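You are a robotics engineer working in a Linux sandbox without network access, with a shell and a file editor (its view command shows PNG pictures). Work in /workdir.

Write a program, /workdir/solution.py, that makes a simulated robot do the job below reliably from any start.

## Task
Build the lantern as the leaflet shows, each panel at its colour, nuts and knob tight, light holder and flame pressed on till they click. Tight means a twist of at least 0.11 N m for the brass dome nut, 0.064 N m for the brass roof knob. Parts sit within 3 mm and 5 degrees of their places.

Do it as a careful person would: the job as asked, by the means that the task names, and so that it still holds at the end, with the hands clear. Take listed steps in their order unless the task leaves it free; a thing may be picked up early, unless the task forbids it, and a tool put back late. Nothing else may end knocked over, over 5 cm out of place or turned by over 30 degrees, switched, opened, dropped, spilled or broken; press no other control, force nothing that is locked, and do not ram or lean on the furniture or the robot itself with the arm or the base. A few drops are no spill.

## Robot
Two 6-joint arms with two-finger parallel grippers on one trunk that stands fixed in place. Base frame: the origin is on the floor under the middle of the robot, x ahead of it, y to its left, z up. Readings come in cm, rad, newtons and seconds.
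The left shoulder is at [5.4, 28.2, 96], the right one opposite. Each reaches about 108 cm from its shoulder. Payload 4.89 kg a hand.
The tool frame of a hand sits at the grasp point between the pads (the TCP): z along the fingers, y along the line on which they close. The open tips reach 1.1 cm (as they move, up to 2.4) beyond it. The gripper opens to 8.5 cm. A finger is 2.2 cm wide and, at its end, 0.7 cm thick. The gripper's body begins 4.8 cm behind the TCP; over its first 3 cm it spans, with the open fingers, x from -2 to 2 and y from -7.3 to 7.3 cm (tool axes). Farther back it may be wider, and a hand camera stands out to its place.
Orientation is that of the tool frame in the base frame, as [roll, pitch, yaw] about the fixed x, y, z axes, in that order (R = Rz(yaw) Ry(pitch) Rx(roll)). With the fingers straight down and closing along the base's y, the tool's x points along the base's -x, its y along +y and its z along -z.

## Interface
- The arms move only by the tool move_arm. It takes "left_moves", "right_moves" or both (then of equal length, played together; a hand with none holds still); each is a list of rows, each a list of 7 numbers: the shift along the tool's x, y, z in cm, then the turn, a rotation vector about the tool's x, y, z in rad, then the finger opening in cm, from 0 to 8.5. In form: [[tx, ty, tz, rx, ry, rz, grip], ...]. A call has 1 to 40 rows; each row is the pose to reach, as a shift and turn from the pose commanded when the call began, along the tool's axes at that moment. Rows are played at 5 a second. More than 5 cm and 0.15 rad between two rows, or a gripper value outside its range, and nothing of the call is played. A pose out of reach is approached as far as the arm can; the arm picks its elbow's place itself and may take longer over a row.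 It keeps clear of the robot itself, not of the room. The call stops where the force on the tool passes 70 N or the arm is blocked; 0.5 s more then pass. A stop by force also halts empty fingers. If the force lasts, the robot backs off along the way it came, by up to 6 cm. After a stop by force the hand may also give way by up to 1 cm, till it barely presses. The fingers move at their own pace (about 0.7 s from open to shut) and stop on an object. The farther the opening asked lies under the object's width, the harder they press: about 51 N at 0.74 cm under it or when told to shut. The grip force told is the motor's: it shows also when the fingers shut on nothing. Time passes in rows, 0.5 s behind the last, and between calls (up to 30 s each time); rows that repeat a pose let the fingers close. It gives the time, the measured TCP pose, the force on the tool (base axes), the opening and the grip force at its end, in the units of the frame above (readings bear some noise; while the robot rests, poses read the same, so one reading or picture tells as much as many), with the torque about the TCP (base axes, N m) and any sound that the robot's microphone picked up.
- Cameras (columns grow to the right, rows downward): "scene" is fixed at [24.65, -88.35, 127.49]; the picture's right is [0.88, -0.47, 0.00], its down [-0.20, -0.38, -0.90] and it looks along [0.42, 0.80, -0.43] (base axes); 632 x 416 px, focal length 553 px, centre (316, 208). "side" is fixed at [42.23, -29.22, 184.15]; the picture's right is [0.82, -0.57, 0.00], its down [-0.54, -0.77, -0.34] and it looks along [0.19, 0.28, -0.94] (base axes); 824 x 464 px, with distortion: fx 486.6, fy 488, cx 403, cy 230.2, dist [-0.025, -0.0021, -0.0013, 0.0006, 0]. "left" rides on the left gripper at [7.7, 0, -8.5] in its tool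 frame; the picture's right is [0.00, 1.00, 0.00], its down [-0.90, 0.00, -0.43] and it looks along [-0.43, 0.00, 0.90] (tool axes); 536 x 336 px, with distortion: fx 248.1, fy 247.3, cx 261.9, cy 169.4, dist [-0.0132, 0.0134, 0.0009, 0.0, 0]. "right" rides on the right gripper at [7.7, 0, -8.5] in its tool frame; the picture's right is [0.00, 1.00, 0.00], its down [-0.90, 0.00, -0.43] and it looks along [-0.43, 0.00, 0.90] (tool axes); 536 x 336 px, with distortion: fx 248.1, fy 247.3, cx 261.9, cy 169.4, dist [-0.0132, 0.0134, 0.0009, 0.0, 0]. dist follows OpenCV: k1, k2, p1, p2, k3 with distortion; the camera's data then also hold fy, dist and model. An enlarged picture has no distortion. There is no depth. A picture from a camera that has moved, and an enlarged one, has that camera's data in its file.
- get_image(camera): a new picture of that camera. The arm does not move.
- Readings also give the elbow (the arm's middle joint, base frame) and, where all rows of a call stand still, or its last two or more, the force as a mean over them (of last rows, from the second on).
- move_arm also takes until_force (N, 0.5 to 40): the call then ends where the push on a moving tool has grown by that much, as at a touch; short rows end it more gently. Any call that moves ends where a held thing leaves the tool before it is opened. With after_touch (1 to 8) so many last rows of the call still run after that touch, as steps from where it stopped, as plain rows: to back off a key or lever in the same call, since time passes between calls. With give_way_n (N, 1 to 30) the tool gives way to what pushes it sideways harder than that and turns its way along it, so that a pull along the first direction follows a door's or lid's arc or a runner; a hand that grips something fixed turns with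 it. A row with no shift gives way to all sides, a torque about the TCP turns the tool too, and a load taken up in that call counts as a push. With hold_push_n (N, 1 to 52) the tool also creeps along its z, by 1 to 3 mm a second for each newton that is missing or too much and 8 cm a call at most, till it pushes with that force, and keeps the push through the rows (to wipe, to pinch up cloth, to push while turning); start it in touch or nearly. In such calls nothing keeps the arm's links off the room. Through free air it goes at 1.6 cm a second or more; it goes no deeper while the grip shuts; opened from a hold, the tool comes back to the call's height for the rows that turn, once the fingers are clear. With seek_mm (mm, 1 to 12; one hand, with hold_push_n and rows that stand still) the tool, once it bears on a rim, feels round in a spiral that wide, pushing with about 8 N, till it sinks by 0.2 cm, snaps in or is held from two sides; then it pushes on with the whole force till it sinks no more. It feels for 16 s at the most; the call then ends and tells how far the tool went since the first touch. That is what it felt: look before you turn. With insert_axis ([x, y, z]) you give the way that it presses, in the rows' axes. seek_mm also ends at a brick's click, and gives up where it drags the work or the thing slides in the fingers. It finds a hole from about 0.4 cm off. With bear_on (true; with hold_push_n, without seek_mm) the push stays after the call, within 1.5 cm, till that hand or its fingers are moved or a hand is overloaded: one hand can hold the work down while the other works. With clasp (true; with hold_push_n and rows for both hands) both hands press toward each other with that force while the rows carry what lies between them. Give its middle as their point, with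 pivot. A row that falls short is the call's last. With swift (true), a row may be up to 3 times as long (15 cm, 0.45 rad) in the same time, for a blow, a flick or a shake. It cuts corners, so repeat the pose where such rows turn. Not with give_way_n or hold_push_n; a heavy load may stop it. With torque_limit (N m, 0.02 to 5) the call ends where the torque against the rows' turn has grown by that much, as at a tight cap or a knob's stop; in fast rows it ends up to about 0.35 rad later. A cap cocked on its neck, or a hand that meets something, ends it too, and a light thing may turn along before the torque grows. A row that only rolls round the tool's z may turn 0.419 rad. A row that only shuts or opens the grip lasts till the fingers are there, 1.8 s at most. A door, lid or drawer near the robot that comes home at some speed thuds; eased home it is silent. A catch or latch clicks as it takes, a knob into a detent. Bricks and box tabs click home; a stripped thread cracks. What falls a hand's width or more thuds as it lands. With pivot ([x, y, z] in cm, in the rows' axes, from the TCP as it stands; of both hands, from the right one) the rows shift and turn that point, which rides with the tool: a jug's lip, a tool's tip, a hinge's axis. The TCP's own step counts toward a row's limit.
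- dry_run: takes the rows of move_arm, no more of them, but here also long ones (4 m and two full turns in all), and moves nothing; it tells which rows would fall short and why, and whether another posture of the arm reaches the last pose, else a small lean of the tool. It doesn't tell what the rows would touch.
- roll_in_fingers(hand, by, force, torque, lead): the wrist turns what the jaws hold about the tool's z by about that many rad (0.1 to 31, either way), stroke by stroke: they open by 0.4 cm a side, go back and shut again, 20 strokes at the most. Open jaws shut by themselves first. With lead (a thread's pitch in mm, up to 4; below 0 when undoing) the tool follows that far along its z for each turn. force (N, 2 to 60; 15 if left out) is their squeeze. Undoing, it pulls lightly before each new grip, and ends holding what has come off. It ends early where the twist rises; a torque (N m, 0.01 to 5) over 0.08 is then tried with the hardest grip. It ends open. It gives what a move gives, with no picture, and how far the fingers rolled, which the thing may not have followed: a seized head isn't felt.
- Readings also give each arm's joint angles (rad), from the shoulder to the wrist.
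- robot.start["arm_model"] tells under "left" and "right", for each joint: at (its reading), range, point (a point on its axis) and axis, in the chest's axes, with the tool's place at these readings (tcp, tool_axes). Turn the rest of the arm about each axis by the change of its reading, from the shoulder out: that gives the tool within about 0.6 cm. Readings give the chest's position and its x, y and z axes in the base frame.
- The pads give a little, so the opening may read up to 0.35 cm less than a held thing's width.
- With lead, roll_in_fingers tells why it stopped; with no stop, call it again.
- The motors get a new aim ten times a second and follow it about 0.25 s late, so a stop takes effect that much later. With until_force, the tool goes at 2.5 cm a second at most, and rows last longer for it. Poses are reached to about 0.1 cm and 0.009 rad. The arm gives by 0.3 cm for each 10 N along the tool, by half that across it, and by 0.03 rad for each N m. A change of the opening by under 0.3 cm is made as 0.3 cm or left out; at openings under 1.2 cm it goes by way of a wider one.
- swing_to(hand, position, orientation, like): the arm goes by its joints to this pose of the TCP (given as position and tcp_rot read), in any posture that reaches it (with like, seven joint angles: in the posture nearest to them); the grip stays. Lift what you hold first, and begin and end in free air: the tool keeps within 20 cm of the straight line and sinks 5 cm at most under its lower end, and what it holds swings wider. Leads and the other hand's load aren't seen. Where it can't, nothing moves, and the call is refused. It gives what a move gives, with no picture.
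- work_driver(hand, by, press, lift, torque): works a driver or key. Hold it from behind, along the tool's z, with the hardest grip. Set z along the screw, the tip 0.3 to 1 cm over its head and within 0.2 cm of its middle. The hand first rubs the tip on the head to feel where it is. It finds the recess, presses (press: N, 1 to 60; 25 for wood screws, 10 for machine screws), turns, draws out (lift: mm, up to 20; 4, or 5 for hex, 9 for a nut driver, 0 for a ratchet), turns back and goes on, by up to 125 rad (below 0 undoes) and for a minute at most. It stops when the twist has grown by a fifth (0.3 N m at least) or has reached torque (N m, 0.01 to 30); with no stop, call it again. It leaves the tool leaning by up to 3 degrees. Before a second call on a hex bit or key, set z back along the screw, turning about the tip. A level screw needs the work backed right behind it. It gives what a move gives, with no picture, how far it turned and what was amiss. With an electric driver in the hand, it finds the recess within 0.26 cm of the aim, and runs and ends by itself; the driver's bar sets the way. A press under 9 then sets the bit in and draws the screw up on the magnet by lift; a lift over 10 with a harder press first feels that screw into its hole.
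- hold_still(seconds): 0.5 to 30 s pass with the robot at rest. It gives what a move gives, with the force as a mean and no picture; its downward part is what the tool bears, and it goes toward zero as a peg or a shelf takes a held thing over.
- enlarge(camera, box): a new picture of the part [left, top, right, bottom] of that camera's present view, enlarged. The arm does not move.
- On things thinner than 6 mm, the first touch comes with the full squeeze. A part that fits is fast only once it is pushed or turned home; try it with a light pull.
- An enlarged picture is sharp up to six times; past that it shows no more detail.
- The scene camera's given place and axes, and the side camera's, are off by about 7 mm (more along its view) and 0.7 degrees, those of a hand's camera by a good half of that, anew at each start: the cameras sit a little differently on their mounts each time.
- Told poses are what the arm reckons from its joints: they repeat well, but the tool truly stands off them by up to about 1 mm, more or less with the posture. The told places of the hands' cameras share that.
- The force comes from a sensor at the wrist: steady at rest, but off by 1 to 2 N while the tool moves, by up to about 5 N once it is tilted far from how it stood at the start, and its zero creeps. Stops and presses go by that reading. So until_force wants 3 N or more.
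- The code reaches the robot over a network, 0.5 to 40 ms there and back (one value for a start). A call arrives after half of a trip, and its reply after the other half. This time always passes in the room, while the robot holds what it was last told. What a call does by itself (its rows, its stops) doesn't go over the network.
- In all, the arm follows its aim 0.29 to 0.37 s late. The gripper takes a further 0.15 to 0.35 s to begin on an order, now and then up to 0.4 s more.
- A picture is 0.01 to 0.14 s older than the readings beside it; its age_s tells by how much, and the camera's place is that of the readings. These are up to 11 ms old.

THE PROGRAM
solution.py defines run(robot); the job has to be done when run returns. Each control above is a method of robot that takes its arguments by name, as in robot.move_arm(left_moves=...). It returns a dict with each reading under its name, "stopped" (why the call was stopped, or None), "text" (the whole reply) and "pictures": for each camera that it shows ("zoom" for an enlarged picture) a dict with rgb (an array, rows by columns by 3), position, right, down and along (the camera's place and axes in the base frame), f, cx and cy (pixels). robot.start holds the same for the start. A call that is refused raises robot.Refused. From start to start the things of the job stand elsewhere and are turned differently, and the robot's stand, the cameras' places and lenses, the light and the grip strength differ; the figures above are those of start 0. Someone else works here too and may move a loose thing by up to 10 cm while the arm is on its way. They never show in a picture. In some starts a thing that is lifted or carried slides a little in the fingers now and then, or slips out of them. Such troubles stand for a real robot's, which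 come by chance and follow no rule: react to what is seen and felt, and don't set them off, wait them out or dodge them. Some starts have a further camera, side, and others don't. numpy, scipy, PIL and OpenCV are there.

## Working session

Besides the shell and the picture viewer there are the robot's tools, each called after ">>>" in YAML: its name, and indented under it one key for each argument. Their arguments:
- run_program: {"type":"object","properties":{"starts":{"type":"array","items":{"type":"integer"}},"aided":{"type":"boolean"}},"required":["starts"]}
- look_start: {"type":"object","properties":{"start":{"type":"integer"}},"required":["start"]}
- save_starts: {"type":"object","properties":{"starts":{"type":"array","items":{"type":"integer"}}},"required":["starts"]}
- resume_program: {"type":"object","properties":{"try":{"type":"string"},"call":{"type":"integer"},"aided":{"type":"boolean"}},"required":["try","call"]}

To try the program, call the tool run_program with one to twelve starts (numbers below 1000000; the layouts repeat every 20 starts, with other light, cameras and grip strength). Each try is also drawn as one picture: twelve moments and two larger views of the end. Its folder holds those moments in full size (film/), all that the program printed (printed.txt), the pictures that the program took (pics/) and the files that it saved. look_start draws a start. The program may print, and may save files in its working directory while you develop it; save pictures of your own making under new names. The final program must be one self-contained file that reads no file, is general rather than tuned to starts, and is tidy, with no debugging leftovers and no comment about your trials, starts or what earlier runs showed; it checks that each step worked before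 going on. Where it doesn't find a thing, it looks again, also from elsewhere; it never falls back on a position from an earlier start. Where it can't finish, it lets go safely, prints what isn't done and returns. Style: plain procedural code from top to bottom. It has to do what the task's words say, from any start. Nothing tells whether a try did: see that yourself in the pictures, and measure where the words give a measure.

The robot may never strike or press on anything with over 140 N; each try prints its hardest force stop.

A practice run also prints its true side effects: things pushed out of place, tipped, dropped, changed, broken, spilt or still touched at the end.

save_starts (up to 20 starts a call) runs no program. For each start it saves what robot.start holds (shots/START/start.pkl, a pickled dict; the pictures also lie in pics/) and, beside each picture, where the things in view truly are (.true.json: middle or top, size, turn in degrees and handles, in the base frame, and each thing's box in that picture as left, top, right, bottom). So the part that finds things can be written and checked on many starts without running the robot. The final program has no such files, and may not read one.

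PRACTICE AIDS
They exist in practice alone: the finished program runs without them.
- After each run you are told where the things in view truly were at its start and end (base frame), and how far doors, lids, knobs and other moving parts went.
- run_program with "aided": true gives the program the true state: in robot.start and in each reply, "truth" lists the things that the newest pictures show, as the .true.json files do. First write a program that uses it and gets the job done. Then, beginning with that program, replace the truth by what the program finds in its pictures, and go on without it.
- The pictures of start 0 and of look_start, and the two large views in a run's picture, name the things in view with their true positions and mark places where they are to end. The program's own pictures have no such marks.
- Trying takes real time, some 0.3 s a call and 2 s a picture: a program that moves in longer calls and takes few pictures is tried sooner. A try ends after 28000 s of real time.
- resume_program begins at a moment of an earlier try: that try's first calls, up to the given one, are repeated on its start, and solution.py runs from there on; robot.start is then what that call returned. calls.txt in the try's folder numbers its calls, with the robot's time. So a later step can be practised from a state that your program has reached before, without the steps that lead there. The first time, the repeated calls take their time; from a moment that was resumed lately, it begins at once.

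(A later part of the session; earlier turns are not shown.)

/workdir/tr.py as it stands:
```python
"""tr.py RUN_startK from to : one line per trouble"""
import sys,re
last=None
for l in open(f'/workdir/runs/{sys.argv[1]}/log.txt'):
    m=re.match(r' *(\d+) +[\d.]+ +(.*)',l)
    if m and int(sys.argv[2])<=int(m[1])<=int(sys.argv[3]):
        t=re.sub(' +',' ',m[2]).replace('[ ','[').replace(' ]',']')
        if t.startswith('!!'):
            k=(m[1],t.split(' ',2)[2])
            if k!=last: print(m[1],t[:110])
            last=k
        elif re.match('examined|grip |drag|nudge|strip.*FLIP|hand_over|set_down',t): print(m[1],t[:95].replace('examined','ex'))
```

```bash
cd /workdir && cat src/steps.py
```

```text
# ---------------------------------------------------------------- the lantern

SHOWS = 0.27                            # so much of a thing's outline has to show for it to count as seen


def on_base(z, xy=(0, 0, 0), yaw=0.0):
    return S['base'] @ frame(xy + z * UP, rz(yaw))


def post_place(a, z=BASE_FLOOR):
    """Pose of the post that is turned by a on the base, so that its grooves face its neighbours."""
    return on_base(z, rz(a) @ (-5, 5, 0), a)


def all_round(T, turns):
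    return [T @ M for M in standing(turns)]


def record(kind, T):
    S['done'].append((kind, inv(S['base']) @ T))
    S['built'] += [apply(inv(S['base']) @ T, piece) for piece in pieces_of(kind)]


def sight(wanted, hand='right'):
    """Measures things on the lantern, given as (kind, expected pose), from opposite sides. Gives (share, pose, views) for each."""
    targets = [(apply(T, POST_HEIGHT * UP), 2.2) if kind == 'post' else (middle(kind, T), size_of(kind) + 0.8) for kind, T in wanted]
    over = np.mean([point for point, _ in targets], 0)
    ahead = bearing(over - S['shoulder', hand])
    views = []
    for yaw in sorted((ahead + 1.4, ahead - 1.7), key=lambda a: abs(wrap(a - bearing(-S['aim', hand][:3, 0])))):
        travel(hand, above(hand, raised(down(over, yaw), 6)), grip=None if S['held', hand] else 8.5)
        views.append([look(hand, point, radius) for point, radius in targets])
    return [(*measure(kind, T, pair, FIRM if kind != 'post' else (0.3, 0.3, 0.15, 0.004, 0.004, 0.08)), pair)
            for (kind, T), pair in zip(wanted, zip(*views))]


def refined(*wanted, hand='right'):
    """The poses of things on the lantern: as they are seen, or else as they are expected."""
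    return [P if share > SHOWS else T for (_, T), (share, P, _) in zip(wanted, sight(wanted, hand))]


def rod_tops(corners):
    return [T[:3, 3] for T in refined(*[('rod', on_base(ROD_TOP, c)) for c in corners])]


def landmark():
    """The part that shows best where the lantern stands, and its height."""
    return ('top', POST_TOP) if any(kind == 'frame' for kind, _ in S['done']) else ('base', 0.0)


def find_lantern():
    """Measures anew where the lantern stands. Returns how far it has moved."""
    (kind, z), before = landmark(), S['base']
    (share, T, views), = sight([(kind, on_base(z))])
    if share < 0.6:
        searched, = sight([(kind, examine(kind, on_base(z), 11)[1])])
        tries = (share + 0.1, T), measure(kind, on_base(z), views, LOOSE, COARSE), searched, (SHOWS + 0.1, on_base(z))
        T = max(tries, key=lambda t: t[0])[1]
    yaw = bearing(before[:3, 0])
    S['base'] = frame(vec(*T[:2, 3], before[2, 3]), rz(yaw + wrap(bearing(T[:3, 0]) - yaw, QUARTER)))
    return max(norm(apply(S['base'], c) - apply(before, c)) for c in CORNERS)


def seems_unmoved(hand):
    kind, z = landmark()
    share, T = measure(kind, on_base(z), [look(hand, on_base(z)[:3, 3], 10)], FIRM)
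    return share > SHOWS and norm((T - on_base(z))[:2, 3]) < 0.4


def was_left_at(T):
    """Whether the part in question last left the fingers about over T."""
    return S['last'] is not None and not carrier() and norm((S['last'] - T)[:2, 3]) < 4


def is_there(kind, T, leeway=0.33):
    """Looks whether the part that last left the fingers sits at T."""
    share, P, views = sight([(kind, T)])[0] if was_left_at(T) else (0.0, T, None)
    if share < (0.42 if kind == 'light' else SHOWS):
        return False
    S['last'] = P = by_notches(P, views) if kind == 'post' else P
    miss = middle(kind, P) - middle(kind, T)
    square = kind not in ('post', 'frame', 'roof') or abs(wrap(bearing(P[:3, 0]) - bearing(T[:3, 0]))) < 0.3
    return square and norm(miss[:2]) < 0.45 and abs(miss[2]) < leeway and P[2, 2] > 0.997


def handiest(poses, width, hand='right'):
    """Of these tool poses, the one that leaves the hand and its wrist the most room."""
    tall = obstacles()
    poses = [G for G in poses if reachable(hand, G)]
    if not poses:
        raise Trouble('the hand cannot get to the place on the lantern')
    return min(poses, key=lambda G: abs(posture(hand, G)[2]) - 0.3 * posture(hand, G)[0] - 3 * min(clearance(hand, G, width, tall), 2.5))


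def hover(goals):
    """Brings the load to whichever of these poses, just over its seat, suits the hand best. Returns the tool's pose."""
    hand = carrier()
    kind, H = S['held', hand][0], check_hold(hand)
    G = handiest([raised(T @ inv(H), 2.5) for T in goals], opening(hand) + 1.2, hand)
    travel(hand, above(hand, G))
    if kind != 'frame' and not seems_unmoved(hand):
        if find_lantern() > 0.3:
            raise Trouble('the lantern has been moved')
        travel(hand, above(hand, G))
    G = bring(hand, raised(G, -2.5) @ H)
    if not is_ready(hand, *S['held', hand], goals):
        raise Trouble('the %s has slid in the fingers' % kind)
    short = lower(hand, 2.5)
    return raised(G, short + 0.4) if short > 0.2 else G


def enter(G, depth, push=3.0):
    """Lowers the load from G by depth. Where it lands on a rim, it pecks at places further and further round."""
    hand = carrier()
    kind, H = S['held', hand]
    spread, twist = (0.6 if kind in SIDES else 1, 1, 1), 0.007 * (kind in ('frame', 'roof', *SIDES))
    for k in range(25):
        there = G @ H @ frame(0.06 * k ** 0.5 * level(2.4 * k) * spread, rz(twist * wrap(k, 3))) @ inv(H)
        go(hand, at_height(S['aim', hand], G[2, 3]), there)
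        settle(hand, there)
        if lower(hand, S['aim', hand][2, 3] - G[2, 3] + depth, push, 0.12) < 0.2:
            return
    raise Trouble('the %s does not go in' % kind)


def seat(T, inward=0.0):
    """Lowers the load until it rests, which should be at the height of T. If it stops short, it is wiggled."""
    hand = carrier()
    kind, H = S['held', hand]

    def left():
        return (tcp(hand) @ H)[2, 3] - T[2, 3]

    if left() > 2.0:
        lower(hand, left() - 1.5, 8.0, 0.45)
    towards = inward * unit((S['base'][:3, 3] - tcp(hand)[:3, 3]) * (1, 1, 0) + 1e-9)
    for twist in (0.0, 0.04, -0.08, 0.04):
        play(hand, [shifted(S['aim', hand], np.r_[towards + 0.1 * UP, 0, 0, twist * (kind == 'post')])] * 2)
        lower(hand, left() + 0.6, 5.0, 0.15)
        if left() < 0.25:
            break
    if left() > 1.0 + 0.25 * np.ptp(corners_of(kind)[:, 2]):
        raise Trouble('the %s does not go down to its place' % kind)


def leave(kind, T):
    let_go('right')
    if not is_there(kind, T):
        raise Trouble('the %s does not sit at its place' % kind)


def press(T, width, pushes, turns=4):
    """Presses on the point T with the fingertips, harder and harder, till it clicks. Returns how far above T they end."""
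    G = handiest([P @ tips_at((0, 0, 0), 0, 0, width) for P in all_round(T, turns)], width)
    travel('right', raised(G, 4.0), grip=width)
    settle('right', raised(G, 4.0))
    touched = lower('right', S['aim', 'right'][2, 3] - G[2, 3] + 0.6, 5.0, 0.2) > 0.2
    for push in pushes:
        if touched and tcp('right')[2, 3] - G[2, 3] > -1.4 and not S['clicked']:
            yielding = frame(0.015 * force('right') * (1, 1, 0)) @ S['aim', 'right']
            play('right', [yielding] * 10, hold_push_n=push)
    high = tcp('right')[2, 3] - G[2, 3]
    ease('right')
    if width:
        set_fingers('right', 1.6)       # lest they hold what has come between them
    go('right', raised(S['aim', 'right'], 2.0))
    return high


def click_home(kind, T, top, width):
    if not S['clicked']:
        press(raised(T, top), width, (12, 22, 32, 42, 50))
    if not (S['clicked'] and is_there(kind, T)):
        raise Trouble('the %s does not click home' % kind)
    record(kind, T)


def put_holder():
    if not (S['clicked'] or is_there('holder', on_base(BASE_FLOOR + 0.1))):
        find_lantern()
        goals = all_round(on_base(2.8), 24)
        fetch('holder', goals)
        enter(hover(goals), 0.75, 10.0)
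        lower('right', 0.8, 4.0, 0.15)
        let_go('right')
    click_home('holder', on_base(BASE_FLOOR), 0.5, 1.3)


def draw_near():
    """Slides the lantern, by the holder, as far as it takes for the right hand to reach over all four rods."""
    tops = [down(on_base(ROD_TOP + 13.5, c)[:3, 3]) for c in CORNERS]
    way = next((d for d in np.arange(0, 9, 0.5) if all(posture('right', frame((-d, 0, 0)) @ T)[0] > 0.7 for T in tops)), 9)
    if way > 0.5:
        width, height = GRIPS['holder']
        G = handiest([on_base(BASE_FLOOR) @ tips_at(height * UP, a, 0, width) for a in SIDES.values()], width + 1.2)
        travel('right', raised(G, 2.0), grip=width + 1.2)
        if lower('right', 2.0) > 0.3:
            raise Trouble('something is in the way of the fingers at the holder')
        set_fingers('right', 0.0)
        go('right', frame((-way, 0, 0)) @ S['aim', 'right'], step=0.4)
        S['base'] = frame((-way, 0, 0)) @ S['base']
        set_fingers('right', width + 1.2)
        find_lantern()


def put_light():
    if not is_there('light', on_base(2.3)):
        goals = all_round(raised(flatten(*refined(('holder', on_base(BASE_FLOOR)))), 1.8), 24)
        fetch('light', goals)
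        enter(hover(goals), 0.95)
        lower('right', 0.9, 4.0, 0.15)
        leave('light', on_base(2.3))
    record('light', on_base(2.3))


def put_flame():
    T = flatten(*refined(('light', on_base(2.3))))
    if not (S['clicked'] or is_there('flame', on_base(4.85))):
        goals = all_round(raised(T, 3.45), 24)
        fetch('flame', goals)
        enter(hover(goals), 0.85, 10.0)
        lower('right', 0.7, 4.0, 0.15)
        let_go('right')
    click_home('flame', frame(vec(*T[:2, 3], on_base(4.68)[2, 3]), S['base'][:3, :3]), 2.05, 0.7)


def put_post(a):
    if not is_there('post', post_place(a)):
        goals = [frame(rod_tops([rz(a) @ (-5, 5, 0)])[0] + 0.4 * UP, post_place(a)[:3, :3])]
        fetch('post', goals)
        enter(hover(goals), 1.2)
        seat(post_place(a), 0.05)
        leave('post', post_place(a))
    record('post', post_place(a))


def grooves(hand, a):
    """The poses of a panel just over the grooves on the side that faces a. Each hand measures them for itself."""
    posts = refined(('post', post_place(a - QUARTER)), ('post', post_place(a + np.pi)), hand=hand)
    ends = apply(posts[0], (0.85, 0, POST_HEIGHT)), apply(posts[1], (0, -0.85, POST_HEIGHT))
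    return all_round(frame((ends[0] + ends[1]) / 2 + 0.4 * UP, rz(bearing(ends[0] - ends[1]) - QUARTER)), 2)


def put_panel(colour):
    a = SIDES[colour]
    place = on_base(BASE_FLOOR, 5 * level(a), a)
    if not was_left_at(place):
        hands = [carrier()] if carrier() else [hand for hand in ('right', 'left') if posture(hand, down(place[:3, 3] + 20 * UP))[0] > -10]
        goals = {hand: grooves(hand, a) for hand in hands}
        fetch(colour, goals[hands[0]])
        enter(hover(goals.get(carrier()) or grooves(carrier(), a)), 1.2)
        seat(place)
        let_go(carrier())
    elif not is_there(colour, place, 0.6):
        S['last'] = frame(4.5 * level(bearing(place[:3, 0]))) @ place
        raise Trouble('the %s panel is not in its grooves' % colour)
    if abs(press(raised(place, PANEL_HEIGHT), 0.0, (10,), 2)) > 0.33:
        S['last'] = frame(4.5 * level(bearing(place[:3, 0]))) @ place
        raise Trouble('the %s panel does not sit at its place' % colour)
    record(colour, place)


def square_posts():
    """Turns back any post that the panels have twisted, holding it by the strip of its top that is outside them."""
    for _ in range(3):
        find_lantern()
        posts = zip(SIDES.values(), refined(*[('post', post_place(a)) for a in SIDES.values()]))
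        twisted = [(a, T) for a, T in posts if abs(wrap(bearing(T[:3, 0]) - bearing(post_place(a)[:3, 0]), QUARTER)) > 0.045]
        if not twisted:
            return
        for a, T in twisted:
            square = frame(T[:3, 3], post_place(a)[:3, :3])
            G = handiest([square @ tips_at((*xy, POST_HEIGHT - 1.0), yaw + b, 0, 2.2)
                          for xy, yaw in (((0, 1.55), QUARTER), ((-1.55, 0), 0)) for b in (0, np.pi)], 3.0)
            travel('right', raised(G, 3.5), grip=3.0)
            settle('right', raised(G, 3.5))
            if lower('right', 3.5) < 0.3:
                set_fingers('right', 2.0)
                set_fingers('right', 3.0)


def put_frame():
    if not is_there('frame', on_base(POST_TOP)):
        tops = np.array(rod_tops(CORNERS))
        arms = (tops - tops.mean(0)) @ (1, 1j, 0) / (np.array(CORNERS) @ (1, 1j, 0))
        goals = all_round(frame(tops.mean(0) + 0.4 * UP, rz(np.angle(arms.mean()))), 4)
        fetch('frame', goals)
        enter(hover(goals), 1.2)
        seat(on_base(POST_TOP))
        leave('frame', on_base(POST_TOP))
    record('frame', on_base(POST_TOP))


def screw_on(kind, T, top, torque):
    """Sets a nut or knob on the thread that ends at top, and turns it down to T until it is tight."""
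    width, height = GRIPS[kind]
    seated = frame(vec(*top[:2], T[2, 3])) @ tips_at((height + 0.05) * UP, 0, 0, width)
    if is_there(kind, raised(T, 0.25), 0.5):
        G = handiest([shifted(seated, (0, 0, 0.25, 0, 0, a)) for a in np.arange(12) * np.pi / 6], width + 1.2)
        travel('right', raised(G, 2.5), grip=width + 1.2)
        lower('right', 2.5)
    else:
        goals = all_round(frame(top + 0.4 * UP), 12)
        fetch(kind, goals)
        settle('right', hover(goals))
        lower('right', 1.6, 3.0, 0.1)
        part_with('right')
    for _ in range(7):
        before = tcp('right')
        reply = note(S['robot'].roll_in_fingers(hand='right', by=13, force=15, torque=torque, lead=0.8))
        S['aim', 'right'], S['grip', 'right'] = tcp('right'), opening('right')
        if reply['stopped']:
            break
        lower('right', tcp('right')[2, 3] - max(before[2, 3] - 0.16, seated[2, 3]), 3.0, 0.1)
        settle('right', before)
    if 'torque asked for' not in (reply['stopped'] or '') or not is_there(kind, T):
        raise Trouble('the %s does not go tight' % kind)
    record(kind, T)


def put_nut(corner):
    screw_on('nut', on_base(FRAME_TOP, corner), rod_tops([corner])[0], 0.16)


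def put_roof():
    if not is_there('roof', on_base(ROOF_FOOT)):
        goals = all_round(raised(flatten(*refined(('frame', on_base(POST_TOP)))), 1.4), 4)
        fetch('roof', goals)
        enter(hover(goals), 0.95)
        seat(on_base(ROOF_FOOT))
        leave('roof', on_base(ROOF_FOOT))
    record('roof', on_base(ROOF_FOOT))


def put_knob():
    screw_on('knob', on_base(ROOF_FOOT + 3.96), refined(('roof', on_base(ROOF_FOOT)))[0][:3, 3] + 4.85 * UP, 0.1)


# ---------------------------------------------------------------- the job

def back_off():
    """Opens empty fingers and lifts the hands. If both are empty, the lantern is measured anew, as it may have been pushed."""
    for hand in ('right', 'left'):
        if not S['held', hand] and S['grip', hand] < opening(hand) + 0.1:
            let_go(hand)
        go(hand, above(hand, S['aim', hand]))
    if 'leaflet' in S and not carrier():
        find_lantern()


def persist(step, *arguments):
    """Does a step. When it goes wrong, the hands back off and it begins again from where things now are."""
    S.update(last=None, failed=[], clicked=False)
    troubles = []
    while len(troubles) < 16 and sum('not to be found' in trouble for trouble in troubles) < 2:
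        S['attempt'] = len(troubles)
        try:
            if troubles:
                back_off()
            return step(*arguments)
        except (Trouble, S['robot'].Refused) as trouble:
            troubles.append(str(trouble))
    raise Trouble(troubles[-1])


def get_bearings():
    S['base'] = calibrate('right', 'base')
    S['leaflet'] = S['base'][:3, 3] + (14.5, 0, 0)
    take_stock(survey(*lookouts('roof')[0]), ['roof'])
    calibrate('left', 'post', S['base'][2, 3] + TRAY - TABLE)
    take_stock(survey(*lookouts('post')[0]), ['post', *SIDES])


def stand_clear():
    """Puts down whatever a hand still holds, and takes both hands away from the lantern."""
    if carrier() and S['width', carrier()] > 7:
        hand_over(carrier(), [])
    if carrier():
        set_down(carrier())
    park('left')
    park('right')


JOB = [('finding the base', get_bearings), ('light holder', put_holder), ('drawing the base near', draw_near),
       ('tea light', put_light), ('flame', put_flame),
       *[('post', put_post, a) for a in (-QUARTER, np.pi, 0.0, QUARTER)],
       *[(colour + ' panel', put_panel, colour) for colour in ('blue', 'yellow', 'pink', 'green')],
       ('squaring the posts', square_posts), ('top frame', put_frame),
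       *[('nut', put_nut, CORNERS[k]) for k in (0, 3, 1, 2)], ('roof', put_roof), ('knob', put_knob)]


def run(robot):
    begin(robot)
    for number, (_, step, *arguments) in enumerate(JOB):
        try:
            persist(step, *arguments)
        except Trouble as trouble:
            print('Stopped: %s. Not done: %s.' % (trouble, ', '.join(name for name, *_ in JOB[number:])))
            break
    else:
        print('The lantern is built.')
    try:
        persist(stand_clear)
    except Trouble as trouble:
        print('The hands could not be taken away: %s.' % trouble)
```

```bash
cd /workdir && cat src/core.py src/motion.py; cat dev/m3.py
```

```text
"""Builds the printed lantern. Lengths are in cm, angles in rad, poses are 4 x 4 matrices in the base frame."""
import cv2
import numpy as np
from scipy.spatial.transform import Rotation

QUARTER = np.pi / 2
UP = np.array([0.0, 0.0, 1.0])
S = {}                                  # the robot, its latest readings and what has been found so far


class Trouble(Exception):
    """A step went wrong; it may be tried again."""


# ---------------------------------------------------------------- geometry

def vec(*a):
    return np.array(a, float)


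def norm(v):
    return float(np.linalg.norm(v))


def unit(v):
    return np.asarray(v, float) / norm(v)


def wrap(a, period=2 * np.pi):
    return (a + period / 2) % period - period / 2


def rot(v):
    return cv2.Rodrigues(np.array(v, float))[0]


def rotvec(R):
    return Rotation.from_matrix(R).as_rotvec()


def rz(a):
    return rot([0, 0, a])


def frame(p=(0, 0, 0), R=np.eye(3)):
    T = np.eye(4)
    T[:3, :3], T[:3, 3] = R, p
    return T


def inv(T):
    return frame(-T[:3, :3].T @ T[:3, 3], T[:3, :3].T)


def apply(T, p):
    return np.asarray(p, float) @ T[:3, :3].T + T[:3, 3]


def bearing(v):
    return float(np.arctan2(v[1], v[0]))


def level(a):
    return vec(np.cos(a), np.sin(a), 0)


def flatten(T):
    return frame(T[:3, 3], rz(bearing(T[:3, 0])))


def raised(T, dz):
    return frame(T[:3, 3] + dz * UP, T[:3, :3])


def at_height(T, z):
    return raised(T, z - T[2, 3])


def shifted(T, x):
    """T moved by x[:3] and turned by x[3:6] about its own origin, in the axes that T is given in."""
    return frame(T[:3, 3] + x[:3], rot(x[3:6]) @ T[:3, :3])


def down(p, yaw=0.0, lean=0.0):
    """Tool pose with the fingers down and the camera facing along yaw; lean tips the fingers that way."""
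    return frame(p, rz(yaw) @ np.diag([-1.0, 1.0, -1.0]) @ rot([0, -lean, 0]))


def box(x, y, z):
    """Corners of a box; each side is a range or a half-width."""
    sides = [s if np.ndim(s) else (-s, s) for s in (x, y, z)]
    return np.array([[a, b, c] for a in sides[0] for b in sides[1] for c in sides[2]], float)


def lathe(profile, at=(0, 0), sides=32):
    """Vertices of a round body from its (radius, height) pairs."""
    a = np.arange(sides) * 2 * np.pi / sides
    return np.concatenate([np.c_[at[0] + r * np.cos(a), at[1] + r * np.sin(a), np.full(sides, z)] for r, z in profile])


# ---------------------------------------------------------------- the arms

OTHER = {'left': 'right', 'right': 'left'}
ARM_SPAN, WRIST_SIDE, WRIST_OFFSET, HAND_LENGTH, ROLL_LIMIT = 81.7, 13.4, 10.0, 24.2, 2.97


def note(reply):
    S['now'] = reply
    S['clicked'] = S['clicked'] or 'snap' in reply['text']
    return reply


def tcp(hand):
    now = S['now']
    return frame(now[hand + '_position'], Rotation.from_euler('xyz', now[hand + '_tcp_rot']).as_matrix())


def opening(hand):
    return S['now'][hand + '_gripper_width']


def force(hand):
    return vec(*S['now'][hand + '_force'])


def tip_reach(width):
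    """How far the fingertips stand beyond the TCP at this opening."""
    return float(np.interp(width, (0, 1.5, 3, 4, 5, 6, 7, 8.5), (2.36, 2.40, 2.31, 2.22, 2.08, 1.87, 1.6, 1.06)))


def finger_shapes(width):
    """Convex pieces, in tool axes, that cover both fingers."""
    tip, y = tip_reach(width), width / 2
    pad = box(1.15, (y, y + 0.9), (tip - 3.9, tip + 0.05))
    link = np.r_[box(1.8, (y, y + 3.0), (tip - 4.5, tip - 3.6)), box(1.9, (0.5, 7.0), (-8, -7))]
    return [piece * (1, side, 1) for piece in (pad, link) for side in (1, -1)]


def posture(hand, T):
    """For a tool pose: the reach that the arm has left, its heading, the wrist's roll, and where its lowest joints are."""
    side = 1 if hand == 'right' else -1
    wrist = T[:3, 3] - HAND_LENGTH * T[:3, 2] - S['shoulder', hand]
    heading = bearing(wrist) - side * np.arcsin(min(1.0, WRIST_SIDE / norm(wrist[:2])))
    across = level(heading + QUARTER)
    axis = np.cross(T[:3, 2], across)
    joint = wrist - WRIST_OFFSET * unit(axis)
    inward, back = side * T[:3, 2] @ across, max(0.0, -T[:3, 2] @ level(heading))
    sound = inward < 0.85 and np.hypot(min(0.0, inward) / 0.6, back / 0.75) < 1      # beyond this the wrist may flip over
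    slack = ARM_SPAN - np.hypot(joint @ level(heading), joint[2]) if sound else -10.0
    roll = np.arctan2(-axis @ T[:3, 1], -axis @ T[:3, 0])
    return slack, heading, roll, S['shoulder', hand] + [joint, joint - side * WRIST_SIDE * across]


def reachable(hand, *poses, spare=0.3):
    return all(slack > spare and abs(roll) < ROLL_LIMIT for slack, _, roll, _ in (posture(hand, T) for T in poses))


def swing_and_yaw(T):
    axis = np.cross(-UP, T[:3, 2])
    swing = axis * np.arctan2(norm(axis), -T[2, 2]) / max(norm(axis), 1e-9)
    return swing, bearing(-rot(-swing) @ T[:3, 0])


def between(hand, A, B, step, turn):
    """Poses along the straight way from A to B; the wrist rolls the way round that its joint allows."""
    (swing_a, yaw_a), (swing_b, yaw_b) = swing_and_yaw(A), swing_and_yaw(B)
    allowed = sum(posture(hand, B)[1:3]) - sum(posture(hand, A)[1:3])
    spin = allowed + wrap(yaw_b - yaw_a - allowed)
    n = int(np.ceil(max(1.0, norm(B[:3, 3] - A[:3, 3]) / step, (abs(spin) + norm(swing_b - swing_a)) / turn)))
    return [frame(A[:3, 3] + t * (B[:3, 3] - A[:3, 3]),
                  rot(swing_a + t * (swing_b - swing_a)) @ down((0, 0, 0), yaw_a + t * spin)[:3, :3])
            for t in np.arange(1, n + 1) / n]


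def play(hand, poses, **options):
    """One move_arm call through these poses. Keeps track of the pose that is commanded afterwards."""
    start = S['aim', hand]
    steps = [inv(start) @ T for T in poses]
    rows = [[float(x) for x in (*D[:3, 3], *rotvec(D[:3, :3]), S['grip', hand])] for D in steps]
    reply = note(S['robot'].move_arm(**{hand + '_moves': rows}, **options))
    now, aim = tcp(hand), poses[-1]
    way = aim[:3, 3] - start[:3, 3]
    if reply['stopped'] and norm(way) > 1e-3:
        aim = frame(start[:3, 3] + unit(way) * ((now[:3, 3] - start[:3, 3]) @ unit(way)), aim[:3, :3])
    if norm(now[:3, 3] - aim[:3, 3]) > (0.15 if norm(force(hand)) < 2.5 and not options else 0.6):
        aim = frame(now[:3, 3], aim[:3, :3])
    S['aim', hand] = now if norm(rotvec(now[:3, :3].T @ aim[:3, :3])) > 0.04 else aim
    if 'left the tool' in (reply['stopped'] or ''):
        S['aim', hand] = now
        loser = OTHER[hand] if OTHER[hand] + ' hand' in reply['stopped'] else hand
        if S['held', loser]:
            raise Trouble('the %s slipped out of the fingers' % part_with(loser))
        return play(hand, poses[int(np.argmin([norm((T - now)[:3, 3]) for T in poses])):], **options)     # it was only touched
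    return reply


def part_with(hand):
    """Notes that the load has left the hand, and where. Returns its name."""
    kind, H = S['held', hand]
    S['held', hand], S['last'] = None, tcp(hand) @ H
    return kind


def go(hand, *targets, grip=None, step=4.0):
    """Moves through free air, by straight lines, from target to target."""
    if grip is not None:
        S['grip', hand] = grip
    poses = [S['aim', hand]]
    for T in targets:
        poses += between(hand, poses[-1], T, min(step, 2.5) if S['held', hand] else step, 0.14) + [T]
    poses = poses[1:]
    while poses:
        turned = [norm(rotvec(S['aim', hand][:3, :3].T @ T[:3, :3])) > 2.9 for T in poses[:40]]
        n = turned.index(True) if any(turned) else len(turned)
        reply = play(hand, poses[:n])
        if reply['stopped']:
            raise Trouble('the %s hand was stopped on its way: %s' % (hand, reply['stopped']))
        poses = poses[n:]
    if norm(tcp(hand)[:3, 3] - targets[-1][:3, 3]) > 0.5:
        play(hand, between(hand, S['aim', hand], targets[-1], 2.0, 0.14)[:39] + [targets[-1]])
    if norm(tcp(hand)[:3, 3] - targets[-1][:3, 3]) > 1.5:
        raise Trouble('the %s hand did not get where it was sent' % hand)


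def begin(robot):
    S.clear()
    S.update(robot=robot, built=[], done=[], things={}, around=[], last=None, failed=[], attempt=0, clicked=False)
    start = note(robot.start)
    for hand in OTHER:
        S['aim', hand], S['grip', hand], S['held', hand] = tcp(hand), 8.5, None
        S['shoulder', hand] = vec(*start['chest position']) + start['arm_model'][hand]['point'][0]
        S['lens', hand] = as_view(hand, start['pictures'][hand])
        S['mount', hand] = inv(tcp(hand)) @ S['lens', hand]['told']
        S['fix', hand] = np.eye(4)

NAMES='prep holder near light flame post0 post1 post2 post3 blue yellow pink green square frame nut0 nut1 nut2 nut3 roof knob'.split()
def job(first,last='knob',skip=(),most=900):
    for name,(_,step,*a) in list(zip(NAMES,JOB))[NAMES.index(first):NAMES.index(last)+1]:
        if name in skip: continue
        CAP[1]=S['now']['time']+most
        try: persist(globals()[step.__name__],*a)
        except (Trouble,StepUp) as e:
            print('GAVE UP',name,e); L('GAVE UP',name,e); CAP[1]=S['now']['time']+300
            if name in('prep','post0','post1','post2','post3','frame'): break
            if name=='holder': skip=(*skip,'near','light','flame')
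            if name=='light': skip=(*skip,'flame')
            if name=='roof': skip=(*skip,'knob')
            try: persist(stand_clear)
            except (Trouble,StepUp): break
        checkpoint(name)
    CAP[1]=1e9
    persist(stand_clear)
def main(robot):
    begin(robot)
    INJECT['rnd'].seed(int(np.asarray(robot.start['pictures']['scene']['rgb'],float).sum()))
    INJECT['p']={'panel':.4,'frame':.6,'nut':.45,'roof':.6,'knob':.7}; CAP[0]=5200
    job('prep','knob',skip=('light','flame'),most=650)
```

```bash
cd /workdir && python3 tr.py 023_start53 443 727 | cut -c1-200 | head -60
```

```text
443 strip identify FLIPPED up -0.01
443 ex yellow q 1.86 [68.47 4.52 74.35] yaw -163.5 tilt 90.7
443 grip none
443 drag yellow
448 !! take the yellow lies where no hand can take it
480 strip identify FLIPPED up -0.02
480 ex yellow q 1.92 [68.94 7.92 74.37] yaw 114.9 tilt 90.9
480 grip left [74.92 7.81 75.46] z [-0.01 -0.1 -1.] x [-0.99 0.13 -0.] w 8.6 8.5
488 !! take something is in the way of the fingers at the yellow
524 strip identify FLIPPED up -0.02
524 ex yellow q 1.92 [68.95 7.91 74.37] yaw 118.9 tilt 90.9
524 grip left [74.75 6.43 75.56] z [0.02 0.12 -0.99] x [-0.99 0.13 -0.] w 8.6 8.5
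524 drag yellow
529 !! take the yellow lies where no hand can take it
563 strip identify FLIPPED up -0.02
563 ex yellow q 1.90 [62.11 8.87 74.36] yaw 123.6 tilt 90.9
563 grip left [64.94 7.77 75.57] z [0.02 0.12 -0.99] x [-0.99 0.14 -0.] w 8.6 8.5
577 !! take the fingers did not close on the yellow
613 strip identify FLIPPED up -0.02
613 ex yellow q 1.87 [62.33 11. 74.44] yaw 154.0 tilt 91.2
613 grip left [68.15 9.61 75.55] z [0.01 0.12 -0.99] x [-0.99 0.12 -0.] w 8.6 8.5
627 !! take the fingers did not close on the yellow
661 strip identify FLIPPED up -0.02
661 ex yellow q 1.88 [62.55 13.12 74.46] yaw 159.4 tilt 91.4
661 grip left [71.36 11.41 75.51] z [0.01 0.11 -0.99] x [-0.99 0.12 -0.] w 8.6 8.5
661 drag yellow
666 !! take the yellow lies where no hand can take it
698 strip identify FLIPPED up -0.02
698 ex yellow q 1.92 [56.2 10.58 74.37] yaw 128.7 tilt 91.1
698 grip left [62.19 10.55 75.47] z [-0.01 -0.1 -1.] x [-0.99 0.12 -0.] w 8.6 8.5
711 !! take the yellow slipped out of the fingers
```

```bash
cd /workdir && python3 lg.py 023_start53 563 577 | cut -c1-220; ls runs/023_start53 | head; grep -n -E "^(57[0-9]|56[89]) " runs/023_start53/res.txt | cut -c1-260
```

```text
 563 1001.9 meas #215 yellow n2 sh 0.31 [67. 3.91 73.41] yaw -97.7 tilt 5.1 TRUE [68.0, 8.0] z74.0 y82.0 t90 ag 0.31
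 563 1001.9 meas #216 yellow n2 sh 0.34 [66.92 3.89 73.38] yaw -97.7 tilt 6.7 TRUE [68.0, 8.0] z74.0 y82.0 t90 ag 0.39
 563 1001.9 meas #217 yellow n2 sh 1.00 [74.79 7.14 74.15] yaw 123.6 tilt 89.1 TRUE [68.0, 8.0] z74.0 y82.0 t90 ag 0.90
 563 1001.9 meas #218 yellow n2 sh 0.37 [61.45 5.26 77.92] yaw 82.2 tilt 89.6 TRUE [68.0, 8.0] z74.0 y82.0 t90 ag 0.39
 563 1001.9 meas #219 yellow n2 sh 1.00 [74.79 7.14 74.17] yaw 127.7 tilt 89.1 TRUE [68.0, 8.0] z74.0 y82.0 t90 ag 0.90
 563 1001.9 strip identify FLIPPED up -0.02
 563 1001.9 examined yellow q 1.90 [62.11 8.87 74.36] yaw 123.6 tilt 90.9
 563 1001.9 take yellow
 563 1001.9 grip left [64.94 7.77 75.57] z [0.02 0.12 -0.99] x [-0.99 0.14 -0.] w 8.6 8.5
 569 1015.9 meas #220 yellow n1 sh 0.92 [62.11 8.83 74.4] yaw 121.2 tilt 90.8 TRUE [68.0, 8.0] z74.0 y82.0 t90
 569 1015.9 meas #221 yellow n4 sh 0.99 [62.11 8.86 74.39] yaw 113.0 tilt 90.4 TRUE [68.0, 8.0] z74.0 y82.0 t90
 571 1019.1 move l {u3.0} [64.96 7.75 75.59] F [-0.3 0.6 1.1] w 8.52 | s8 TOUCH
 572 1020.1 straddle left yellow
 574 1029.6 move l {'hold_push_n': np.float64(5.8)} [65.33 10.09 75.95] F [0.1 -3.4 6.5] w 8.6 | 
 577 1034.0 !! take the fingers did not close on the yellow
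 577 1034.0 !! put_panel the fingers did not close on the yellow
 577 1034.0 back_off
calls.txt
ck_blue.pkl
ck_frame.pkl
ck_green.pkl
ck_holder.pkl
ck_knob.pkl
ck_near.pkl
ck_nut0.pkl
ck_nut1.pkl
ck_nut2.pkl
```

```bash
cd /workdir && cat dev/wrap.py
```

```text
# ==== dev instrumentation
import pickle, traceback, time, re, base64, zlib
import sys
LAST=[]; LOG=[]; CALLS=[0]; KEEP=[]
np.set_printoptions(suppress=True,linewidth=220,precision=2)
def L(*a): LOG.append('%4d %6.1f '%(CALLS[0],S.get('now',{}).get('time',0))+' '.join(str(x) for x in a))
class TimeUp(BaseException): pass
CAP=[4200,1e9]
class StepUp(BaseException): pass
class Spy:
    def __init__(s,r): s.r=r; s.start=r.start; s.Refused=r.Refused; s.truth={}
    def __getattr__(s,n):
        f=getattr(s.r,n)
        def g(**k):
            if S['now']['time']>CAP[0]: raise TimeUp()
            if S['now']['time']>CAP[1]: CAP[1]=1e9; raise StepUp('step time')
            CALLS[0]+=1; rep=f(**k)
            if 'truth' in rep: s.last=rep['truth']
            if n not in('enlarge',):
                opt={a:b for a,b in k.items() if not a.endswith('_moves')}
                h='left' if 'left_moves' in k or k.get('hand')=='left' else 'right'
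                if 'time' in rep: S['now']=rep
                extra=[l for l in rep['text'].split('\n') if not re.match(r'(left|right)(_| joints allow)|time|chest|camera|picture',l) and l.strip()]
                if opt or extra or rep.get('stopped'):
                    L('  ',n[:4],h[0],opt,np.array(rep.get(h+'_position',0)),'F',np.array(rep.get(h+'_force',0)).round(1),'w',rep.get(h+'_gripper_width'),'|',re.sub(r' \(\w+ hand\): the force on the tool changed.*?tool got',' TOUCH',' '.join(extra))[:400])
            return rep
        return g
def _overlay(view,model,T):
    im=np.ascontiguousarray(view['rgb'].clip(0,255).astype('u1'))
    hands=[apply(inv(T),c) for c in view.get('fingers',[])]
    for name,pieces,covers in model:
        P,N=outline(view,pieces,covers+hands,T,7)
        for u in to_pixels(view,apply(T,P)): cv2.circle(im,(int(round(u[0]*16)),int(round(u[1]*16))),12,(0,255,255),-1,cv2.LINE_AA,4)
    return im
_fit=fit; NF=[0]
def fit(model,place,spread,views,*a,**k):
    x,share=_fit(model,place,spread,views,*a,**k); NF[0]+=1
    kind=next((n for n,m in MODELS.items() if m[0][1] is model[0][1]),'x')
    LAST[:]=['#%d %s n%d sh %.2f'%(NF[0],kind,len(views),share)]
    if sys._getframe(1).f_code.co_name=='refit': return x,share
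    if sys._getframe(1).f_code.co_name not in('measure',): L('  fit',LAST[0],np.round(x,2).tolist())
    cv2.imwrite('f%03d_%s.jpg'%(NF[0],kind),np.hstack([_overlay(v,model,place(x,v))[:330] for v in views[-3:]])[:,:,::-1])
    return x,share
def _pose(T): return '%s yaw %.1f tilt %.1f'%(T[:3,3],np.degrees(bearing(T[:3,0])),np.degrees(np.arccos(np.clip(T[2,2],-1,1))))
def _near(kind,T):
    l=[t for t in getattr(S['robot'],'last',[]) if isinstance(t,dict) and {'light':'tea light'}.get(kind,kind) in t['name']] if 'last' in S['robot'].__dict__ else []
    if not l: return ''
    m=middle(kind,T); t=min(l,key=lambda t:norm(vec(*t['centre'])-m))
    return 'TRUE %s z%s y%s t%s'%(t['centre'][:2],t['foot_top_z'][0],t['yaw'],t.get('tilt',''))
_measure=measure
def measure(kind,*a,**k):
    share,T=_measure(kind,*a,**k); L('  meas',LAST[0],_pose(T),_near(kind,T)); return share,T
_agree=agreement
def agreement(*a):
    r=_agree(*a); LOG[-1]+=' ag %.2f'%r; return r
_detect=detect
def detect(view,kind,*a,**k):
    r=_detect(view,kind,*a,**k)
    if r and sys._getframe(2).f_code.co_name!='survey': L('  detect',kind,'z%.1f'%a[1][2],' '.join('%.2f(%.0f,%.0f)%s'%(s,*middle(kind,T)[:2],'t%d'%np.degrees(np.arccos(np.clip(T[2,2],-1,1))) if T[2,2]<.99 else '') for s,T in r[:5]))
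    return r
def _traced(n):
    f=globals()[n]
    def g(*a,**k):
        L(n,*[x for x in a if isinstance(x,(str,int))])
        try: r=f(*a,**k)
        except Trouble as e: L('!!',n,e); raise
        if isinstance(r,np.ndarray) and r.shape==(4,4): L('  ->',n,_pose(r))
        elif isinstance(r,(bool,np.bool_,float)): L('  ->',n,round(float(r),2))
        return r
    globals()[n]=g
for _n in list(globals()):
    if _n.startswith('put_') or _n in('calibrate','take','set_down','square_posts','press','free_place','find_lantern','hand_over','draw_near','hover','enter','seat','screw_on','locate','is_there','seems_unmoved','back_off','get_bearings','straddle','bring','nudge','drag'): _traced(_n)
_check=check_hold
def check_hold(hand,*a):
    kind,H=S['held',hand]; n=NF[0]; keep={}
    global look
    l0=look
    def l1(*a,**k): keep['v']=l0(*a,**k); return keep['v']
    look=l1
    try: return _check(hand,*a)
    except Trouble as e: L('!! check_hold',e); raise
    finally:
        look=l0
        if S['held',hand] and 'v' in keep:
            N=S['held',hand][1]; v=keep['v']; T=inv(eye(v))@v['tool']@N
            sh=_fit(MODELS[kind],lambda x,view:T,[1e-4],[v],(.05,))[1]
            L('  hold #%d'%NF[0],hand[0],kind,'fits',NF[0]-n,'sh %.2f'%sh,'d',apply(N@inv(H),(0,0,1.2))-(0,0,1.2),'rot',rotvec((N@inv(H))[:3,:3]))
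            cv2.imwrite('f%03d_hold.jpg'%NF[0],_overlay(v,MODELS[kind],T)[:,:,::-1])
_choose=choose_grip
def choose_grip(kind,*a):
    r=_choose(kind,*a)
    if r is None: L('  grip none'); return r
    G=r[2]; L('  grip',r[0],G[:3,3],'z',G[:3,2],'x',G[:3,0],'w',r[3],r[4]); return r
_meeting=meeting
def meeting(*a):
    r=_meeting(*a); G=r[0]@r[1]; L('  meeting',G[:3,3],'takes',G[:3,2],'gives',(r[0]@inv(S['held',a[0]][1]))[:3,2],'tips',apply(r[1],(0,0,2.36)),'views',len(r[2])); return r
_examine=examine
def examine(kind,*a):
    r=_examine(kind,*a); L('  examined',kind,'q %.2f'%r[0],_pose(r[1])); return r
_strip=by_strip
def by_strip(c,T,views):
    r=_strip(c,T,views); L('  strip',sys._getframe(1).f_code.co_name,'kept' if r is T else 'FLIPPED','up %.2f'%r[2,2]); return r
_play=play; RES=[]
def play(hand,poses,**o):
    a=S['aim',hand]; r=_play(hand,poses,**o); n=tcp(hand)
    RES.append('%4d %s n%-2d move %s err mm %s rot mrad %s F %s w %.2f %.0fN %s'%(CALLS[0],hand[0],len(poses),poses[-1][:3,3]-a[:3,3],10*(n[:3,3]-poses[-1][:3,3]),(1000*rotvec(n[:3,:3]@poses[-1][:3,:3].T)).round(),force(hand).round(1),opening(hand),S['now'][hand+'_gripper_force'],o or ''))
    return r
import random
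INJECT={'p':{},'due':{},'rnd':random.Random(0),'n':{}}
_close=close_on
def close_on(hand,kind,*a):
    _close(hand,kind,*a); r=INJECT['rnd']; k='panel' if kind in SIDES else kind
    INJECT['due'][hand]=None
    if r.random()<INJECT['p'].get(k,0) and S['attempt']==0:
        INJECT['due'][hand]=r.uniform(.8,3.) if r.random()<.3 else r.uniform(3,75); L('  will drop',kind,'after %.0f'%INJECT['due'][hand])
_move=Spy.__getattr__
def _getattr(s,n):
    g=_move(s,n)
    if n!='move_arm': return g
    def m(**k):
        h='left' if 'left_moves' in k else 'right'; rows=k[h+'_moves']; due=INJECT['due'].get(h)
        if due is None or not S['held',h] or rows[-1][6]>opening(h)+.2: return g(**k)
        way=np.cumsum(np.linalg.norm(np.diff(np.r_[np.zeros((1,3)),np.array(rows)[:,:3]],axis=0),axis=1))
        if way[-1]<due or S['width',h]>7 or sys._getframe(2).f_code.co_name=='x':
            INJECT['due'][h]=max(.1,due-way[-1]); return g(**k)
        i=int(np.argmax(way>=due)); INJECT['due'][h]=None
        rep=g(**{**k,h+'_moves':rows[:i+1]})
        if rep['stopped']: return rep
        g(**{h+'_moves':[[0.]*6+[float(min(8.5,opening(h)+1.0))]]*5}); rep=dict(g(**{h+'_moves':[[0.]*6+[rows[-1][6]]]*3}))
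        L('  !! INJECTED drop of',S['held',h][0],'at',np.array(rep[h+'_position'])); rep['stopped']='(%s hand): the held thing left the tool'%h; return rep
    return m
Spy.__getattr__=_getattr
def checkpoint(name):
    L('CHECKPOINT',name)
    pickle.dump({k:v for k,v in S.items() if k not in('robot','now')}|{'calls':CALLS[0]},open('ck_%s.pkl'%name,'wb'))
def restore(robot,blob):
    S.clear(); S.update(pickle.loads(zlib.decompress(base64.b64decode(blob)))); CALLS[0]=S.pop('calls'); S['robot']=robot; S['now']=robot.start
def run(robot):
    t0=time.time()
    try: main(Spy(robot))
    except TimeUp: L('!! TIME UP'); print('TIME UP')
    except Exception as e:
        L(traceback.format_exc()); print('FAILED',traceback.format_exc()[-200:])
    print('calls',CALLS[0],'cpu %.0f'%time.process_time(),'real %.0f'%(time.time()-t0))
    open('res.txt','w').write('\n'.join(RES)+'\n')
    open('log.txt','w').write('\n'.join(LOG)+'\n')
```

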